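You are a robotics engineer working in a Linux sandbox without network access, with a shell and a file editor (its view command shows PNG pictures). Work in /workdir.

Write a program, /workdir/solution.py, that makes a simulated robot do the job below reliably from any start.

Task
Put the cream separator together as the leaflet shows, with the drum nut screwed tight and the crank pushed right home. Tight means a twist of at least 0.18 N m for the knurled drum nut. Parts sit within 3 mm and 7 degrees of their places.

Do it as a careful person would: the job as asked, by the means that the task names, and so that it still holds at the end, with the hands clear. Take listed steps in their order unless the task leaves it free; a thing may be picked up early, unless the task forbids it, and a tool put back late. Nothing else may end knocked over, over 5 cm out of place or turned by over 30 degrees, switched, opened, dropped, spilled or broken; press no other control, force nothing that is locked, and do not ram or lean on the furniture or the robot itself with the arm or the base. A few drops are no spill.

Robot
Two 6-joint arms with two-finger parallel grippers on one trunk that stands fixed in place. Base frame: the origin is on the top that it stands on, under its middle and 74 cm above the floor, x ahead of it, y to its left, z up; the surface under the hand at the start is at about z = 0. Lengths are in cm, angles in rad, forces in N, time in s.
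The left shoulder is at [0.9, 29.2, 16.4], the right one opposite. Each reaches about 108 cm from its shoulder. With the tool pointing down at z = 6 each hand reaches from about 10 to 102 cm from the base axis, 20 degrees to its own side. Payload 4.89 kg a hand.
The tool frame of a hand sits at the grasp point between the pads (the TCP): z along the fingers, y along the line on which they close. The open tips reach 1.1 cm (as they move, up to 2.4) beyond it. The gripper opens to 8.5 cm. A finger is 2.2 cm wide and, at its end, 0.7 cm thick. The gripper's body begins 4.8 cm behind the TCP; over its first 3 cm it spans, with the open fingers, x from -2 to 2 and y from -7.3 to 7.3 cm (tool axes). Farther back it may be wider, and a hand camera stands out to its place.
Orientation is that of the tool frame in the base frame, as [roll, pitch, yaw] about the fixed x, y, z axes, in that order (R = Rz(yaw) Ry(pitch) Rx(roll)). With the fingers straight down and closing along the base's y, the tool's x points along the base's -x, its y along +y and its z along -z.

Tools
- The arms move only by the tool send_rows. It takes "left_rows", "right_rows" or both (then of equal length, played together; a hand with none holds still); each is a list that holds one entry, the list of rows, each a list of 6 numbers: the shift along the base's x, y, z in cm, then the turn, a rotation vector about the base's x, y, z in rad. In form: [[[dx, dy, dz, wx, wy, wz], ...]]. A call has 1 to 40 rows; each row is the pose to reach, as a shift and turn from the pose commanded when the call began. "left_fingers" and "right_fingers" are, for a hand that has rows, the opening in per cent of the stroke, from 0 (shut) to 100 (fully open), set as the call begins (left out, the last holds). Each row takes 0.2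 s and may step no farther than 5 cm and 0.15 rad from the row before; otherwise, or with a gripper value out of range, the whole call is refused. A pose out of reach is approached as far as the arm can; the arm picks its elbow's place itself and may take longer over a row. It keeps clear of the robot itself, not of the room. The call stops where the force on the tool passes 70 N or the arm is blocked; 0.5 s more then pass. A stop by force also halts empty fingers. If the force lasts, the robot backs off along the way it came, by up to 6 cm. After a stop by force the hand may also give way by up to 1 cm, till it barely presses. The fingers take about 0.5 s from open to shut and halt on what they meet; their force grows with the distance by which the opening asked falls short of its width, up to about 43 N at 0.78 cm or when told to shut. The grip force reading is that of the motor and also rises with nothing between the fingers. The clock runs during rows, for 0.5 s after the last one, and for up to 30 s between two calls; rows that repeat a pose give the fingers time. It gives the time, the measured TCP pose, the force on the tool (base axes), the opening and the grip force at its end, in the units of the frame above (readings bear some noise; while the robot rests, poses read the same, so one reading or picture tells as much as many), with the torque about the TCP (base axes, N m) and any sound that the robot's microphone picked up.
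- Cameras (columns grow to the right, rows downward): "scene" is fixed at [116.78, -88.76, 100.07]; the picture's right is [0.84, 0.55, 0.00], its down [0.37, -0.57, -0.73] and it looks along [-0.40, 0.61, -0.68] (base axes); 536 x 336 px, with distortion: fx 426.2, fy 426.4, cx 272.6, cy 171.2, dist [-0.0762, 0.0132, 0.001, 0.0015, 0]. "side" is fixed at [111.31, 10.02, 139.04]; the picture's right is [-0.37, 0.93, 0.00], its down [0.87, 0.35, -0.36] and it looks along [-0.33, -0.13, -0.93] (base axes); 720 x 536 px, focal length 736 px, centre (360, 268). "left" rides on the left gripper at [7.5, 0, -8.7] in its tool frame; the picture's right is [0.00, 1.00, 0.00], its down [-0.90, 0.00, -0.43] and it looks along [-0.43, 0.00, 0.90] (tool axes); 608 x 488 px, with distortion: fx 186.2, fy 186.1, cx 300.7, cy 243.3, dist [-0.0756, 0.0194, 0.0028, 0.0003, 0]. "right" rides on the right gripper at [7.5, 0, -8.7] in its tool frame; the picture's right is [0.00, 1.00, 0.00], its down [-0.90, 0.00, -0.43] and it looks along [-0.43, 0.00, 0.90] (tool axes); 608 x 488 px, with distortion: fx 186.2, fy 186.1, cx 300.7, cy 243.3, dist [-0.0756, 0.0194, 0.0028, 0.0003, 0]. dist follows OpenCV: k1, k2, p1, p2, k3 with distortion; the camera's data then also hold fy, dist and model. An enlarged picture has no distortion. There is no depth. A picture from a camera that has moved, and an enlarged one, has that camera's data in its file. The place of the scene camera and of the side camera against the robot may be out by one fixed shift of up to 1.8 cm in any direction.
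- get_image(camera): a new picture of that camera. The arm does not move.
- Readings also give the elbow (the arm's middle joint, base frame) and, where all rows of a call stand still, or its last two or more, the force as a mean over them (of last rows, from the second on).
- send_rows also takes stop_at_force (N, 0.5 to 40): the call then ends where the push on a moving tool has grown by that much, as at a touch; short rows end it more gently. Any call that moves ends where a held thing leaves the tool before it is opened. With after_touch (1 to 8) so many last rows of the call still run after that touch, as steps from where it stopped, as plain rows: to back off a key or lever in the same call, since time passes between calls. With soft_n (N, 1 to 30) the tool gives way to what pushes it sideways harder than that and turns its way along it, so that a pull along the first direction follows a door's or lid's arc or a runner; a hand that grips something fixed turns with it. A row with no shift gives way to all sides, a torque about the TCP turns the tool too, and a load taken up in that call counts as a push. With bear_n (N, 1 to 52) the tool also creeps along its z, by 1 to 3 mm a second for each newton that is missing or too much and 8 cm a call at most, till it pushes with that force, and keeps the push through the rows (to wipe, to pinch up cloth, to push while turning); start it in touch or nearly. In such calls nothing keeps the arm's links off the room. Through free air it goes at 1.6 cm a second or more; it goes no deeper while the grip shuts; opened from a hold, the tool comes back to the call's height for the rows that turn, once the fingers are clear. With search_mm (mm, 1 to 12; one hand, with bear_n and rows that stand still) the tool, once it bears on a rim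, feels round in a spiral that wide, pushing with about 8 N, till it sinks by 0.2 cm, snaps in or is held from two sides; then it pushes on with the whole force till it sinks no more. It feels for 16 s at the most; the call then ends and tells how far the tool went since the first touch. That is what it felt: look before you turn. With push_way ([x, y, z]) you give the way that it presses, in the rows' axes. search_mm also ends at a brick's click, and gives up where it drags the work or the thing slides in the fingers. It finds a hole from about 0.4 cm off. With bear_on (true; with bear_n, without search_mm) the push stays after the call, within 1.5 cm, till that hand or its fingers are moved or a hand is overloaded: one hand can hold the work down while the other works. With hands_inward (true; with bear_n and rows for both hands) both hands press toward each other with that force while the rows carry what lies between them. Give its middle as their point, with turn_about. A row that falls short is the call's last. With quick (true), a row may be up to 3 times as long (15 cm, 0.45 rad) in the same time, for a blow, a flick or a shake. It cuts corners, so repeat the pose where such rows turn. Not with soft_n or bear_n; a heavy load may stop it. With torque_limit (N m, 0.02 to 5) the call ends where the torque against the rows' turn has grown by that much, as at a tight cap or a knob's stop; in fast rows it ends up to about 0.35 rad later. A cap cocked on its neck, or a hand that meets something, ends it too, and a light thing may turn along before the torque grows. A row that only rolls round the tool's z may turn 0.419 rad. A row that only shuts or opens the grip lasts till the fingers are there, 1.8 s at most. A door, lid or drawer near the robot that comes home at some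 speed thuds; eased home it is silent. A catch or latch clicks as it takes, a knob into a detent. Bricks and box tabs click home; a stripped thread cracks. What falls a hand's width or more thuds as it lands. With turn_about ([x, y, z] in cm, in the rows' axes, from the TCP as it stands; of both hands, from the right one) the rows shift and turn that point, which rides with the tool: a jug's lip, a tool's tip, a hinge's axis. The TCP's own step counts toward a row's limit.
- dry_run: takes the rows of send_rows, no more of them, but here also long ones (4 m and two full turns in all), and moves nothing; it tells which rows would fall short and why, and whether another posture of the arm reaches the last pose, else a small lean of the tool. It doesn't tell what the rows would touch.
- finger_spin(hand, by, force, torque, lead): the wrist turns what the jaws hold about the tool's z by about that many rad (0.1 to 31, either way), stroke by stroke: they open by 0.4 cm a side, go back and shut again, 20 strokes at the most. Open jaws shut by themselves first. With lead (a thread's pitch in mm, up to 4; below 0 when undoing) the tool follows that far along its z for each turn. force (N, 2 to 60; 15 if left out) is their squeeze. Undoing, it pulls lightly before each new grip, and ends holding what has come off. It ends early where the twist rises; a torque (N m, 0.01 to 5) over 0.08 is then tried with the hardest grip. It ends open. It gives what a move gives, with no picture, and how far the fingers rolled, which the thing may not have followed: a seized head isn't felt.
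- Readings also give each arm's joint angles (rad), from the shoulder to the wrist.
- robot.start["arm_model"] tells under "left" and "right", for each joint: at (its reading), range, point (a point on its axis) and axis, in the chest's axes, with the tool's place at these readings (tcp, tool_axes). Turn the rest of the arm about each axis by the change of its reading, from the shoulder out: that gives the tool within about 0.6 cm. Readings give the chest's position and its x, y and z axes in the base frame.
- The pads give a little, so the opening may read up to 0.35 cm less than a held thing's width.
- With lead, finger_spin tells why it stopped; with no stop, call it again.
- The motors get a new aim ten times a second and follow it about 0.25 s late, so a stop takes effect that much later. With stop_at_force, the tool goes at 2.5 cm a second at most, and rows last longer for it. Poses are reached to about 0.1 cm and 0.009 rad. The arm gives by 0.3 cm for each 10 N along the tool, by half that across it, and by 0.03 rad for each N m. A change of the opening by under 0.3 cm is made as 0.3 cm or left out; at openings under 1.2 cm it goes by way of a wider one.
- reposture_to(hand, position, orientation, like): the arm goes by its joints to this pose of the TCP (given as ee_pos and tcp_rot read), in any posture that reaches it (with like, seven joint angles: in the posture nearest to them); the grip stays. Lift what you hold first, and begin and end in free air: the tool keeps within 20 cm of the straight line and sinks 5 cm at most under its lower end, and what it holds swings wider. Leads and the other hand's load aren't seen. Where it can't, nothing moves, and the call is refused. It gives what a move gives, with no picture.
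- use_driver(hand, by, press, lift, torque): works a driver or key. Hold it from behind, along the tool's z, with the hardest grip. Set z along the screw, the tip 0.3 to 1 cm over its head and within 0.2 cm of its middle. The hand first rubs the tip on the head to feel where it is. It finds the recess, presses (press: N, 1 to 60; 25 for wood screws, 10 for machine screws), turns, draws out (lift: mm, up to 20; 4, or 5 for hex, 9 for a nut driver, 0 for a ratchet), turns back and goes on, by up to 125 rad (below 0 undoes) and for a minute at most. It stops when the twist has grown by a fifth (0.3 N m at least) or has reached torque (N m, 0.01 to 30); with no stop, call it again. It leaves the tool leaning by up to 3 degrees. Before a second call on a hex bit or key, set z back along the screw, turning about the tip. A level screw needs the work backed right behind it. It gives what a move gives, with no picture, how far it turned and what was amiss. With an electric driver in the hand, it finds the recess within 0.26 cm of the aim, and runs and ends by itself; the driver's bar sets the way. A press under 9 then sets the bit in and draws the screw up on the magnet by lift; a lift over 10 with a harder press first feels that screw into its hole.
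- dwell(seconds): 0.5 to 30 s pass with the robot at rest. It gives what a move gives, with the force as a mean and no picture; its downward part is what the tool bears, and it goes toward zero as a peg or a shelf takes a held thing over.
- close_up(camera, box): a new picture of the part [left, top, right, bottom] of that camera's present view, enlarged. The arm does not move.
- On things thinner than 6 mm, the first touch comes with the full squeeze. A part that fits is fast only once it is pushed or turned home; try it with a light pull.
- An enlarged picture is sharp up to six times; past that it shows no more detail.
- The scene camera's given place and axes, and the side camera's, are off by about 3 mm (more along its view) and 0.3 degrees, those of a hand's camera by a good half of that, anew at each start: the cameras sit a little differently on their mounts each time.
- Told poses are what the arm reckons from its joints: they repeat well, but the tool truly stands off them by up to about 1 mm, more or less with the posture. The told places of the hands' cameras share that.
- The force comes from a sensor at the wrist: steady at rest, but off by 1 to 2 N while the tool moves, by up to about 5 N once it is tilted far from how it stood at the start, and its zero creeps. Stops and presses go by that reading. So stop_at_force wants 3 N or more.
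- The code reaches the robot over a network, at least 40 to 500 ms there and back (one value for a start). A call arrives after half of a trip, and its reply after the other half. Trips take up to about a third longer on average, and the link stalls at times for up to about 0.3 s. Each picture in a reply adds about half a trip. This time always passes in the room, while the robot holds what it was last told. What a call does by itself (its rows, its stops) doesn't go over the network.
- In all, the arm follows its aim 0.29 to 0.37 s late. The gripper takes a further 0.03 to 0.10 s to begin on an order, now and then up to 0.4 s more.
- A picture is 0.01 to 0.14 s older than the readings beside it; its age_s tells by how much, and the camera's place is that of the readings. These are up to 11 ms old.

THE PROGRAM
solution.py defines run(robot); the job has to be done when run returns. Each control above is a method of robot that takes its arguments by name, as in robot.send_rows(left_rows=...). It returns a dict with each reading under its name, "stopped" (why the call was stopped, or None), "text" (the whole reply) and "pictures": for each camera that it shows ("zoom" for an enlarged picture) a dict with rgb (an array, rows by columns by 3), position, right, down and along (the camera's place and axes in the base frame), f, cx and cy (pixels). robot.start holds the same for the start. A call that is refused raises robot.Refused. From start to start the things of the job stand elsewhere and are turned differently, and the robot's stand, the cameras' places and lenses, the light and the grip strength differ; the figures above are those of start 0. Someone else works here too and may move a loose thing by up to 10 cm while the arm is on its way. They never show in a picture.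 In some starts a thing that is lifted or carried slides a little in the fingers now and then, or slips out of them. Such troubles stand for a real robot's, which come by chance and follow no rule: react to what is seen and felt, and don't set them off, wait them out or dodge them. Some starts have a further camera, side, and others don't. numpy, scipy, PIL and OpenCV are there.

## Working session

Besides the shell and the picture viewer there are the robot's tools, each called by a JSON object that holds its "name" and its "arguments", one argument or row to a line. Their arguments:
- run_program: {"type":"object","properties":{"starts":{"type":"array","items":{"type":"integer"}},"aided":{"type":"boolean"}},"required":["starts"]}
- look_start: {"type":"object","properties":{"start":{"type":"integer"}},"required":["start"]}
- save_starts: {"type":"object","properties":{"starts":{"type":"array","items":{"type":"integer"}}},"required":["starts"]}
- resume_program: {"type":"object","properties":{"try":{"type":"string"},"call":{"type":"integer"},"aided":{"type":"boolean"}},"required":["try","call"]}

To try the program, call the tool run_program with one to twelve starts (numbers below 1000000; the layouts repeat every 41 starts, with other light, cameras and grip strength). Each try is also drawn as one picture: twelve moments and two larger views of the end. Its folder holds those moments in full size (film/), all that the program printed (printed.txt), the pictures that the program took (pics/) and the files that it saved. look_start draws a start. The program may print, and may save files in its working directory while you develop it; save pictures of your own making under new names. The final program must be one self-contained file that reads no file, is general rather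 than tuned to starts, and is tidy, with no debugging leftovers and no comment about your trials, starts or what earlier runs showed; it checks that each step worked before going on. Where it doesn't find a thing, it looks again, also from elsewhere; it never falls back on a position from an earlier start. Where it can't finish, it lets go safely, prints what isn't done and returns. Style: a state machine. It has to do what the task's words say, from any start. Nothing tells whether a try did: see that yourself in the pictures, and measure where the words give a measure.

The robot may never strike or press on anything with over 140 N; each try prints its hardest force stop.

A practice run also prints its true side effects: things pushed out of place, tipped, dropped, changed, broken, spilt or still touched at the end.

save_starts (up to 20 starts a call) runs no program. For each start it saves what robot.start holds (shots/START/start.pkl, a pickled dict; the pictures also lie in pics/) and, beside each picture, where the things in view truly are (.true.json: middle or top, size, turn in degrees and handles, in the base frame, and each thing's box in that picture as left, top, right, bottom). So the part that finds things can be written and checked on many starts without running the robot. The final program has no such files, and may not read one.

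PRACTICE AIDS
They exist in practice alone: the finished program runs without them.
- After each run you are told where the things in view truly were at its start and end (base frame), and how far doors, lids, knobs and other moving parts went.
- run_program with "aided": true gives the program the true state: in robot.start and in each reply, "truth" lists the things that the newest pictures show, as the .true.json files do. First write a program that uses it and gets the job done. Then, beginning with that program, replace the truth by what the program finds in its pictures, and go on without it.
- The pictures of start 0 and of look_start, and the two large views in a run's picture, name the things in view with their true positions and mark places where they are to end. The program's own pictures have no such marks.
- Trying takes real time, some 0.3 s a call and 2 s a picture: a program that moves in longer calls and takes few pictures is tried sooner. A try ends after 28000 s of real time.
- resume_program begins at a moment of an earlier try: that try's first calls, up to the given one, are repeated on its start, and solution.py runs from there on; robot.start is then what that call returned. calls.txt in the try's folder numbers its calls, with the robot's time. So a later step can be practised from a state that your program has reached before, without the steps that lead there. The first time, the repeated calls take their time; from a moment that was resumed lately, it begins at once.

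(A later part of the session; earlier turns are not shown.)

```bash
cd /workdir; ls dev; wc -l dev/*.py
```

```text
_all.py
a_geom.py
b_parts.py
b_table.py
c_vis.py
d_arm.py
e1.py
e10.py
e11.py
e12.py
e13.py
e14.py
e15.py
e16.py
e17.py
e18.py
e19.py
e2.py
e20.py
e3.py
e4.py
e5.py
e6.py
e7.py
e8.py
e9.py
e_hand.py
ed.py
f_find.py
fl.sh
g_leaf.py
g_more.py
g_parts.py
g_plan.py
g_stand.py
geofit.py
h_job.py
lg.sh
lib0.py
mk.sh
ortho.py
t1.py
t_arm.py
t_armov.py
t_det.py
t_det2.py
t_fix.py
t_mos.py
t_mos2.py
t_plan.py
t_rep.py
t_seat.py
t_slide.py
t_stat.py
t_v.py
t_why.py
ut.py
x_lib.py
y_k.py
y_seat.py
y_skip.py
z_dev.py
  1987 dev/_all.py
   267 dev/a_geom.py
    99 dev/b_parts.py
   132 dev/b_table.py
   156 dev/c_vis.py
    62 dev/d_arm.py
    14 dev/e1.py
    33 dev/e10.py
    19 dev/e11.py
    13 dev/e12.py
    14 dev/e13.py
    12 dev/e14.py
    28 dev/e15.py
    10 dev/e16.py
    19 dev/e17.py
    34 dev/e18.py
    12 dev/e19.py
    21 dev/e2.py
    28 dev/e20.py
    25 dev/e3.py
    43 dev/e4.py
    19 dev/e5.py
     8 dev/e6.py
    41 dev/e7.py
    11 dev/e8.py
    13 dev/e9.py
   168 dev/e_hand.py
     4 dev/ed.py
   249 dev/f_find.py
    15 dev/g_leaf.py
    37 dev/g_more.py
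    48 dev/g_parts.py
   324 dev/g_plan.py
    13 dev/g_stand.py
    51 dev/geofit.py
   528 dev/h_job.py
    67 dev/lib0.py
    15 dev/ortho.py
    11 dev/t1.py
    13 dev/t_arm.py
    10 dev/t_armov.py
    31 dev/t_det.py
    25 dev/t_det2.py
    13 dev/t_fix.py
    11 dev/t_mos.py
    15 dev/t_mos2.py
    63 dev/t_plan.py
    11 dev/t_rep.py
    19 dev/t_seat.py
    12 dev/t_slide.py
    14 dev/t_stat.py
    24 dev/t_v.py
    31 dev/t_why.py
    42 dev/ut.py
    74 dev/x_lib.py
     1 dev/y_k.py
    18 dev/y_seat.py
     5 dev/y_skip.py
    66 dev/z_dev.py
  5148 total
```

```bash
cd /workdir/dev; cat h_job.py
```

```text
# --------------------------------------------------------------- the job

State = enum.Enum("State", "SURVEY CHOOSE SEARCH APPROACH TIP GRIP SET_DOWN CARRY AIM INSERT TIGHTEN RELEASE "
                           "PUSH_HOME CHECK INSPECT FINISH END")

SIDES = {"left": 1, "right": -1}
AREAS = {"left": np.array([(16, -3), (82, 58)]), "right": np.array([(16, -60), (82, 3)])}
SEEN = 0.33  # the share of a part's edges that a close look must confirm
TRIES = 12  # for each step
TIGHT = 0.3  # N m
THREAD = 1.5  # mm a turn
WIDE = (0.4, 0.2, 0.1, 0.05, 0.025)  # blurs for a fit from a rough guess
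FIXTURE_ROUNDS = ((False, 0.25), (True, 0.2))
TIPPED = 0.15  # rad, of the seal on its pedestal


def raised(ring):
    """The level pose that a seal takes as its highest point is pinched, once it is tipped on its pedestal."""
    if ring.tilt < TIPPED:
        return upright(ring.p + 0.75 * Z)
    high = level(heading(-ring.axis))
    return upright(ring.p + 2.82 * (unit(high - ring.axis * (high @ ring.axis)) - high), heading(high))


class Job:
    """The state machine. Each state is a method that gives the next state."""

    def __init__(self, robot):
        self.link = Link(robot)
        self.hands = [Hand(self.link, side) for side in ("right", "left")]
        self.hand, self.onlooker = self.hands[0], Onlooker(self.link)
        self.fixtures, self.loose = [], []
        self.machine = None  # the stand with what has been put on it
        self.bench = None  # points (x, y) that are known to be on the bench
        self.done = 0  # steps of the leaflet
        self.tries, self.searches, self.misses, self.shunned = 0, 0, 0, []
        self.target, self.plan = None, None

    def run(self):
        state = State.SURVEY
        while state is not State.END:
            try:
                state = getattr(self, state.name.lower())()
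            except self.link.robot.Refused as refusal:
                print("The robot refused a call:", refusal)
                state = State.END if state is State.FINISH else State.FINISH

    # ---- helpers

    @property
    def step(self):
        return STEPS[self.done]

    @property
    def way(self):
        """The direction from which the present part comes to its place."""
        return self.machine.pose.R @ self.step.way

    def space(self, hand=None, without=None):
        """The room round a hand, with one thing left out."""
        hand = hand or self.hand
        things = [thing for thing in [*self.fixtures, self.machine, *self.loose] if thing not in (None, without)]
        other = self.hands[hand is self.hands[0]]
        return Space(hand, other.arm, other.joints if hand is self.hand else other.arm.solve(self.parking(other)), things)

    def travel(self, goal, opening=None, joints=None):
        """Takes the working hand to a pose by a clear way. Tells whether it got there."""
        hand = self.hand
        legs = plan_route(self.space(), goal, opening or 0.0, joints)
        if legs is None:
            return False
        hand.move(*legs, step=3.0 if hand.held else 4.5, opening=opening)
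        return np.linalg.norm(hand.pose.p - goal.p) < 1 and np.linalg.norm(rotvec_of(goal.R @ hand.pose.R.T)) < 0.1

    def parking(self, hand):
        return pointing_down((30, 29 * SIDES[hand.side], 52))

    def use(self, hand):
        """Parks the working hand, if it is another, and works with this one from now on."""
        if hand is not self.hand:
            self.travel(self.parking(self.hand))
            self.hand = hand

    def overlook(self, shift=(0, 0)):
        """Pictures of the working hand's half of the bench, from two places."""
        hand, side, sights = self.hand, SIDES[self.hand.side], []
        for x, y, middle in ((57, 32, 30), (53, 9, 13)):
            places = [pointing_down((x + shift[0] - back, (y + shift[1] - back) * side, 42)) for back in (0, 3, 6, 9)]
            postures = [self.space().posture(place, []) or (None, np.inf) for place in places]
            if self.travel(places[np.argmin([max(cost, 0.3) for _, cost in postures])], 8.5):
                sights.append([hand.look([[x + a, middle * side + y + b, 0] for a in (-15.5, 15.5) for b in (-18, 18)], 0)
                               for x in (33.5, 64) for y in (-17.5, 17.5)])
        return sights

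    def find_leaflet(self, shift=(0, 0)):
        """Looks down on the leaflet's easel, which stands close to both upper arms."""
        if self.travel(pointing_down((33 + shift[0], 8 + shift[1], 52)), 8.5):
            view = TopView([self.hand.look([(x, y, 0) for x in (0, 45) for y in (-32, 48)], 0)])
            return find([leaflet], [([view], np.array([(18, -20), (48, 30)]))], (), FIXTURE_ROUNDS)
        return []

    def onlook(self, point, *others):
        """What the scene camera shows round a point near the machine. others are shapes and poses that may hide it."""
        return self.onlooker.look(point, self.machine, [blind for hand in self.hands for blind in hand.blinds], others)

    def calibrate_camera(self):
        """Looks at the bare stand from all round to learn how the working hand's camera sits."""
        views = []
        for height, yaw in ((27, -2), (15, -2), (15, 0), (27, 0), (27, 2), (15, 2)):
            if self.travel(pointing_down(self.machine.pose.p + Z * height, yaw), 8.5):
                views.append(self.hand.look(self.machine.points, 0.5))
        self.machine.pose, self.hand.correction = calibrate(STAND, self.machine.pose, views)

    def missing(self):
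        """The parts that are still to be put on and whose places aren't known."""
        wanted = [step.part for step in STEPS[self.done:]]
        for thing in self.loose:
            if thing.part in wanted:
                wanted.remove(thing.part)
        return wanted

    def retry(self, why):
        """Begins the step anew with empty fingers."""
        print(f"{self.step.part.name}: {why}")
        self.hand.held = None
        self.tries += 1
        return State.CHOOSE if self.tries < TRIES else State.FINISH

    def holds(self):
        """Whether the fingers still stand as wide as the part."""
        return abs(self.hand.opening - self.plan.grip.width) < 0.3

    def lost(self):
        print(f"{self.step.part.name}: it has left the fingers")
        self.hand.held = None
        self.hand.move(self.hand.pose.shifted(Z * 3), step=1.5)
        return State.INSPECT

    def handling(self, thing):
        """A search for the ways to bring this thing to its place; the working hand's space comes first in it."""
        spaces = [self.space(hand, thing) for hand in sorted(self.hands, key=lambda hand: hand is not self.hand)]
        return Handling(spaces, self.step, self.machine.pose, free_spots(spaces[0], thing, self.bench))

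    def best_grasp(self, thing, hands=1):
        """The best way to take a thing with the working hand, or with either of two; its cost is that of the whole way."""
        search, grips = self.handling(thing), thing.part.grips
        if self.on_pedestal(thing):
            thing, grips = Thing(seal, raised(thing.pose)), RAISED_WALL if thing.pose.tilt > TIPPED else grips
        for rank, space in enumerate(search.spaces[:hands]):
            search.take(space, thing, grips, 0.5 * rank, shunned=self.shunned)
        plan = search.solve()
        if plan:
            plan.cost = search.cost
        return plan

    def best_set_down(self):
        """Where to put the held thing down so that the next grasp gets further."""
        search = self.handling(Thing(self.step.part, self.hand.load))
        search.put(search.spaces[0], self.plan.grip, self.hand.hold)
        return search.solve() or search.aside

    def on_pedestal(self, thing):
        return thing.part is seal and any(fixture.part is pedestal and np.linalg.norm(thing.middle - fixture.middle) < 1.6
                                          for fixture in self.fixtures)

    def measure(self, thing):
        """Looks closely at a thing under the hand and notes its pose. Tells whether it is there."""
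        hand, space = self.hand, self.space(without=thing)
        others = [(other.shape, other.pose) for other in [*self.fixtures, self.machine, *self.loose]
                  if other is not thing and other.part is not leaflet
                  and np.linalg.norm(other.middle - thing.middle) < other.shape.radius + thing.shape.radius + 4]
        views, spin = [hand.look(thing.points, 1.2)], 0.1 * bool(thing.part.period)
        fit = fit_shape(thing.shape, thing.pose, views, (0.5, 0.5, 0.1, 0.1, 0.1, spin), others, WIDE, thing.pose.R)
        if fit.support < SEEN * 0.7:
            return False
        levels = [*space.floor(fit.pose(thing.shape.hull)), 1.7 if thing.part in (seal, disc, brass_cone) else 0.0]
        rest = min(levels, key=lambda height: abs(height - fit.pose.p[2]))
        if fit.pose.tilt < 0.2 and abs(rest - fit.pose.p[2]) < 0.4:
            flat = Pose(fit.pose.p + views[0].rays(views[0].project(fit.pose.p)) * (rest - fit.pose.p[2])
                        / views[0].rays(views[0].project(fit.pose.p))[2], swing(fit.pose.axis, Z) @ fit.pose.R)
            level_fit = fit_shape(thing.shape, flat, views, (0.2, 0.2, 0.02, 0, 0, spin), others)
            if level_fit.support > max(fit.support - 0.07, SEEN):
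                thing.pose = level_fit.pose
                return True
        for yaw in (1.2, -1.2, 0.6, -0.6):
            aside = hand.pose.turned(turn(Z * yaw), thing.middle)
            joints = hand.arm.solve(aside, hand.joints)
            if joints is not None and self.travel(aside, joints=joints):
                views.append(hand.look(fit.pose(thing.shape.hull), 1.0))
                break
        fit = fit_shape(thing.shape, fit.pose, views, (0.4, 0.4, 0.4, 0.1, 0.1, spin), others, WIDE, fit.pose.R)
        thing.pose = fit.pose
        return fit.support > SEEN

    def stand_off(self, plan, thing, distance):
        """Takes the open hand to where its finger tips are this far short of the thing."""
        out = plan.grip.way_out(plan.tool)
        inside = (thing.points @ out).max() - (plan.tool(gripper(plan.grip.open).hull) @ out).min()
        return self.travel(plan.tool.shifted(out * (min(inside, 3.5) + distance)), plan.grip.open, plan.joints)

    def reach_for(self, plan, thing):
        """Brings the open fingers round a thing. Tells whether they got there."""
        hand, out = self.hand, plan.grip.way_out(plan.tool)
        if not self.stand_off(plan, thing, 1.0):
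            return False
        hand.creep(plan.tool, out)
        if np.linalg.norm(hand.pose.p - plan.tool.p) < 0.2:
            return True
        hand.move(hand.pose.shifted(out * 3), step=1.5)
        return False

    def let_go(self, distance):
        """Opens the fingers and draws them off."""
        hand, grip = self.hand, self.plan.grip
        hand.fingers(grip.open)
        hand.held = None
        hand.move(hand.pose.shifted(grip.way_out(hand.pose) * distance), step=2.0)

    # ---- states

    def survey(self):
        """Finds the stand, learns both cameras' places on it, and finds all other things."""
        right, left = self.hands
        self.use(left)
        for shift in ((0, 0), (-6, -5), (5, 6)):
            self.fixtures, sights = self.fixtures or self.find_leaflet(shift), {}
            for hand in (left, right):
                self.use(hand)
                sights[hand] = self.overlook(shift)
            middle = [TopView(views[-1]) for views in sights.values() if views]
            found = find([stand], [(middle, np.array([(30, -20), (75, 32)]))], self.fixtures)
            if found:
                break
        else:
            return State.FINISH
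        self.machine, halves = found[0], {}
        for hand in (left, right):
            self.use(hand)
            self.calibrate_camera()
            for view in itertools.chain(*sights[hand]):
                view.camera = view.camera @ hand.correction
            halves[hand] = [TopView(views) for views in sights[hand]]
        for part, hand, area, rounds in ((mat, left, [(35, 15), (70, 55)], FIXTURE_ROUNDS),
                                         (tray, right, [(25, -50), (55, -10)], FIXTURE_ROUNDS),
                                         (tub, left, [(10, 40), (50, 80)], [(False, 0.1)])):
            self.fixtures += find([part], [(halves[hand], np.array(area))], self.fixtures, rounds)
        self.fixtures += [Thing(pedestal, thing.pose) for thing in self.fixtures if thing.part is tray]
        self.loose = find(self.missing(), [(halves[hand], AREAS[hand.side]) for hand in self.hands], [*self.fixtures, self.machine])
        flats = [thing for thing in self.fixtures if thing.part in (tray, mat)]
        self.bench = np.vstack([thing.pose(thing.shape.hull) for thing in [*flats, self.machine]])[:, :2]
        return State.CHOOSE

    def choose(self):
        """Picks the thing, the hand and the grasp for the present step."""
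        things = [thing for thing in self.loose if thing.part is self.step.part]
        if not things:
            return State.SEARCH
        options = []
        for thing in sorted(things, key=lambda thing: thing.pose.tilt + 0.01 * np.linalg.norm(thing.middle - self.machine.middle)):
            plan = self.best_grasp(thing, hands=2)
            options += [(thing, plan)] if plan else []
            if plan and plan.cost < 2:
                break
        if not options:
            self.loose.remove(things[0])
            return self.retry("no way to take it")
        self.target, self.plan = min(options, key=lambda option: option[1].cost)
        self.use(self.plan.hand)
        return State.APPROACH

    def search(self):
        """Looks over the bench again, each time from other places, for what is gone or has been moved."""
        shift = ((0, 0), (-7, -6), (6, 5), (7, -7), (-6, 6))[self.searches % 5]
        self.searches += 1
        for hand in sorted(self.hands, key=lambda hand: hand is not self.hand):
            self.use(hand)
            views, area = [TopView(views) for views in self.overlook(shift)], AREAS[hand.side]
            for thing in list(self.loose):
                fit = fit_shape(thing.shape, thing.pose, views, (0.1, 0.1, 0.1, 0.03, 0.03, 0.03),
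                                [(self.machine.shape, self.machine.pose)], (0.15, 0.07))
                if fit.count > 60 and fit.support < 0.6 * thing.support:
                    self.loose.remove(thing)
            self.loose += find(self.missing(), [(views, area)], [*self.fixtures, self.machine, *self.loose])
            if any(thing.part is self.step.part for thing in self.loose):
                return State.CHOOSE
        return self.retry("not found")

    def approach(self):
        """Goes over the thing, looks whether and just how it lies there, and plans the grasp anew."""
        thing, plan = self.target, self.plan
        if not self.stand_off(plan, thing, 3.5):
            self.shunned.append(plan.tool)
            return self.retry("no way to it")
        if not self.measure(thing):
            self.loose.remove(thing)
            return self.retry("it isn't where it was")
        self.plan = self.best_grasp(thing)
        if self.on_pedestal(thing) and (self.plan is None or thing.pose.tilt < TIPPED):
            return State.TIP
        return State.GRIP if self.plan else self.retry("no way to take it")

    def tip(self):
        """Presses the seal's rim off its pedestal, so that the far side rises and a finger fits inside it."""
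        hand, ring = self.hand, self.target
        ring.pose = upright(np.r_[ring.pose.p[:2], LEVELS[2]])
        pinch = self.best_grasp(ring)
        if pinch is None:
            return self.retry("no way to take it")
        high = pinch.tool(Z * tip_reach(0.5) + X * 1.1 * np.sign(-pinch.tool.R[2, 0])) - ring.pose.p
        ring.pose = upright(ring.pose.p, heading(-high))
        space, out = self.space(without=ring), ring.pose.R[:, 0]
        presses = filter(None, (plan_grasp(space, ring, tool, grip) for _, tool, grip in grasps(ring, ON_RIM)))
        press = min(presses, key=lambda plan: plan.cost, default=None)
        if press is None or not self.reach_for(press, ring):
            self.shunned.append(pinch.tool)
            return self.retry("no way to tip it")
        hand.play([press.tool.shifted((0.4 * out - 0.9 * Z) * share) for share in np.arange(1, 9) / 8], stop_at_force=4.0)
        hand.move(hand.pose.shifted(Z * 3), step=1.5)
        ring.pose = ring.pose.shifted(0.2 * out).turned(turn(np.cross(Z, out) * 0.28))
        self.plan, self.tries = pinch, self.tries + 1
        return State.APPROACH if self.tries < TRIES else State.FINISH

    def grip(self):
        """Takes the thing and lifts it clear."""
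        hand, thing, plan = self.hand, self.target, self.plan
        self.loose.remove(thing)
        reached = self.reach_for(plan, thing)
        if reached:
            hand.fingers(plan.grip.ask)
        if not reached or not self.holds():
            if reached:
                self.let_go(4)
            self.loose.append(thing)
            self.shunned.append(plan.tool)
            return self.retry("the fingers missed it")
        hand.held, hand.hold = thing, hand.pose.inv() @ plan.tool @ plan.hold
        hand.move(hand.pose.shifted(Z * 2.5), step=1.0)
        return State.CARRY if self.holds() else self.lost()

    def carry(self):
        """Brings the part before its place, if it can go there as it is held."""
        hand, step = self.hand, self.step
        plan = plan_seating(self.space(), self.plan.grip, hand.hold, step, self.machine.pose, hand.joints)
        if plan is None:
            return State.SET_DOWN
        self.plan = plan
        arrived = self.travel(plan.tool.shifted(self.way * (step.travel - step.drop + 0.5)), joints=plan.joints)
        if not self.holds():
            return self.lost()
        return State.AIM if arrived else State.SET_DOWN

    def set_down(self):
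        """Puts the part on a free spot, to take it anew."""
        hand, thing = self.hand, self.hand.held
        plan = self.best_set_down()
        if plan is None or not self.travel(plan.tool.shifted(Z * 2), joints=plan.joints):
            return State.FINISH if self.holds() else self.lost()
        aimed = plan.tool @ hand.hold
        if not self.holds() or not self.see_load():
            return self.lost()
        hand.creep((aimed @ hand.hold.inv()).shifted(-Z * 0.4), Z, force=3.0)
        thing.pose = hand.load
        self.let_go(5)
        self.loose.append(thing)
        return self.retry("put down to be taken anew")

    def see_load(self, views=()):
        """Looks how the held thing sits in the fingers. Tells whether it shows there."""
        hand, thing, others = self.hand, self.hand.held, [(self.machine.shape, self.machine.pose)]
        views, best = [hand.look(hand.load(thing.shape.hull), 0.9), *views], Fit(hand.load)
        tool, pads = hand.pose, hand.pose(Z * (tip_reach(hand.opening) - 0.5))
        for shift, angle in [(0, 0), (0.6, 0), (0, 0.2), (0, -0.2), (1.2, 0), (0.6, 0.4), (0.6, -0.4)]:
            start = hand.load.shifted(-Z * shift).turned(turn(tool.R[:, 1] * angle), pads)
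            fit = fit_shape(thing.shape, start, views, (0.3, 0.1, 0.2, 0.04, 0.1, 0.06), others, frame=tool.R)
            best = fit if fit.support > best.support + 0.03 else best
            if best.support > SEEN * 1.5:
                break
        hand.hold = tool.inv() @ best.pose
        return best.support > SEEN * 0.8

    def aim(self):
        """Looks at the part and the machine, and sets the part right before its place."""
        hand, step, machine = self.hand, self.step, self.machine
        top = machine.points[np.linalg.norm(machine.points - hand.load.p, axis=1) < 16]
        fit = fit_shape(machine.shape, machine.pose, [hand.look(top, 0.5)], (0.25, 0.25, 0.03, 0, 0, 0.01),
                        [(hand.held.shape, hand.load)])
        if fit.support > SEEN * 0.7:
            machine.pose = fit.pose
        if not self.see_load(self.onlook(hand.load.p - 2 * self.way, (hand.held.shape, hand.load))):
            return State.SET_DOWN
        seat = machine.pose @ step.seat.shifted(step.way * step.drop)
        spin = heading(seat.R.T @ hand.load.R[:, 0])
        spin -= wrap(spin, step.part.period) if step.part.period else 0.0
        goal = seat @ Pose(R=turn(Z * spin)) @ hand.hold.inv()
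        if np.linalg.norm(rotvec_of(goal.R @ self.plan.tool.R.T)) > 0.15:
            return State.CARRY
        self.plan.tool = goal
        return State.INSERT

    def short(self):
        """How far the held part is from where it is to be let go."""
        return float((self.hand.load.p - (self.plan.tool @ self.hand.hold).p) @ self.way)

    def insert(self):
        """Lowers the part by feel, and presses it home."""
        hand, step, way = self.hand, self.step, self.way
        goal = self.plan.tool.shifted(-way * 0.25)
        hand.creep(goal, way, [step.mouth - step.drop + 0.25])
        if step.part is drum and 0.3 < self.short() < 1.2:
            self.turn_onto_spindle()
        elif self.short() > 0.3 and self.holds():
            hand.bear(-way, 8, search_mm=3)
            if self.short() > 0.3:
                hand.creep(goal.shifted(hand.pose.p - goal.p - way * ((hand.pose.p - goal.p) @ way)), way, force=6.0)
        if not self.holds():
            return self.lost()
        if self.short() > 0.3:
            hand.move(hand.pose.shifted(way * (step.travel - step.drop - self.short())), step=1.5)
            self.misses += 1
            print(f"{step.part.name}: it doesn't go on")
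            return State.AIM if self.misses % 3 else State.SET_DOWN
        if step.press:
            hand.bear(-way, step.press)
        return State.TIGHTEN if step.part is nut else State.RELEASE

    def turn_onto_spindle(self):
        """Turns the drum bottom under a light push till its square socket drops onto the spindle."""
        hand = self.hand
        for _ in range(6):
            start = hand.pose
            hand.play([start.turned(turn(-Z * 0.04 * (i + 1))) for i in range(8)], bear_n=5, torque_limit=0.1)
            if self.short() < 0.65 or not self.holds():
                break
        hand.move(hand.pose.turned(turn(Z * 0.05)))
        hand.bear(-Z, 8)

    def tighten(self):
        """Starts the nut on its thread, then spins it down till it is tight."""
        hand, start = self.hand, self.hand.pose
        hand.play([start.turned(turn(-Z * 0.14 * (i + 1))) for i in range(27)], bear_n=5, torque_limit=0.15)
        for _ in range(5):
            reply = self.link.call("finger_spin", hand=hand.side, by=14, force=25, torque=TIGHT, lead=THREAD)
            if "torque asked" in reply["text"]:
                break
        hand.held = None
        hand.move(hand.pose.shifted(Z * 3), step=2.0)
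        return State.CHECK

    def release(self):
        self.let_go(5)
        return State.PUSH_HOME if self.step.part is crank else State.CHECK

    def push_home(self):
        """Pushes the crank onto its shaft with the shut fingers."""
        hand, way, seat = self.hand, self.way, self.machine.pose @ self.step.seat
        plan = plan_push(self.space(), seat(X * 2.4), way, self.step.drop + 1.2)
        self.loose.append(Thing(crank, seat.shifted(way * self.step.drop)))
        arrived = plan and self.travel(plan.tool.shifted(way * (self.step.drop + 1.2)), 0.0, plan.joints)
        self.loose.pop()
        if arrived:
            hand.creep(plan.tool.shifted(-way * 0.5), way, [1.5], force=5.0)
            for force in (5, 10, 15, 20, 25, 30, 40, 50):
                hand.bear(-way, force)
                hand.look(seat(crank.shape.hull))
                print('PUSH', force, 'short %.2f' % ((hand.pose.p - plan.tool.p) @ way), [(t['name'], t['centre'], t['yaw'], t['tilt']) for t in DEV['truth'] if 'separator' in t['name']])
            hand.move(hand.pose.shifted(way * 2), step=1.5)
        return State.CHECK

    def sits(self, views):
        """Whether the pictures show the part in its place, rather than what it would hide there."""
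        step, machine = self.step, self.machine
        free = np.r_[0.08 + 0.15 * step.way, 0.02, 0.02, 0.03 * bool(step.part.period)]
        seat = machine.pose @ step.seat
        fit = fit_shape(step.part.shape, seat, views, free, [(machine.shape, machine.pose)], frame=machine.pose.R)
        bare, covered = (fit_shape(machine.shape, machine.pose, views, np.zeros(6), others, (0.06,))
                         for others in ([], [(step.part.shape, fit.pose)]))
        hidden = (bare.support * bare.count - covered.support * covered.count) / max(bare.count - covered.count, 30)
        return (fit.support > max(SEEN * 0.8, hidden) and np.linalg.norm(fit.pose.p - seat.p) < 0.28
                and np.linalg.norm(rotvec_of(fit.pose.R @ seat.R.T)) < 0.1)

    def next_step(self):
        self.machine.shape = self.machine.shape.joined(self.step.part.shape, self.step.seat)
        self.done, self.tries, self.misses, self.shunned = self.done + 1, 0, 0, []
        return State.CHOOSE if self.done < len(STEPS) else State.FINISH

    def check(self):
        """Looks whether the part that was just let go sits in its place."""
        shape, seat = self.step.part.shape, self.machine.pose @ self.step.seat
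        views = [self.hand.look(seat(shape.hull), 1.2), *self.onlook(seat.p, (shape, seat))]
        return self.next_step() if self.sits(views) else State.INSPECT

    def inspect(self):
        """Looks from several sides whether the part is on the machine, in its place or out of it."""
        step, machine, views = self.step, self.machine, []
        seat = machine.pose @ step.seat
        outline = np.vstack([seat.shifted(self.way * out)(step.part.shape.hull) for out in (0, step.travel)])
        over = np.r_[seat.p[:2], max(machine.top, outline[:, 2].max()) + 4]
        for yaw in (0, 1.6, -1.6):
            if self.travel(pointing_down(over, yaw), 8.5):
                views.append(self.hand.look(outline, 1.5))
        views += self.onlook(seat.p, (step.part.shape, seat))
        if self.sits(views):
            return self.next_step()
        others = [(machine.shape, machine.pose)]
        fits = [fit_shape(step.part.shape, seat.shifted(self.way * out), views, (0.3, 0.3, 0.3, 0.1, 0.1, 0.05), others)
                for out in np.arange(0.3, step.travel, 0.6)]
        fit = max(fits, key=lambda fit: fit.support * ((fit.pose.p - seat.p) @ self.way > -0.2))
        if fit.support > SEEN * 1.2 and (fit.pose.p - seat.p) @ self.way > -0.2:
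            self.loose.append(Thing(step.part, fit.pose, fit.support))
        return self.retry("it doesn't sit in its place")

    def finish(self):
        """Lets go of what is held, takes the hands away and tells what isn't done."""
        hand = self.hand
        if hand.held:
            lowest = hand.load(hand.held.shape.hull)[:, 2].min()
            hand.creep(hand.pose.shifted(-Z * lowest), Z, force=3.0)
            self.let_go(6)
        self.travel(self.parking(hand))
        left = [step.part.name for step in STEPS[self.done:]]
        print("Not put on: " + ", ".join(left) if left else "The separator is put together.")
        return State.END


def run(robot):
    Job(robot).run()
```

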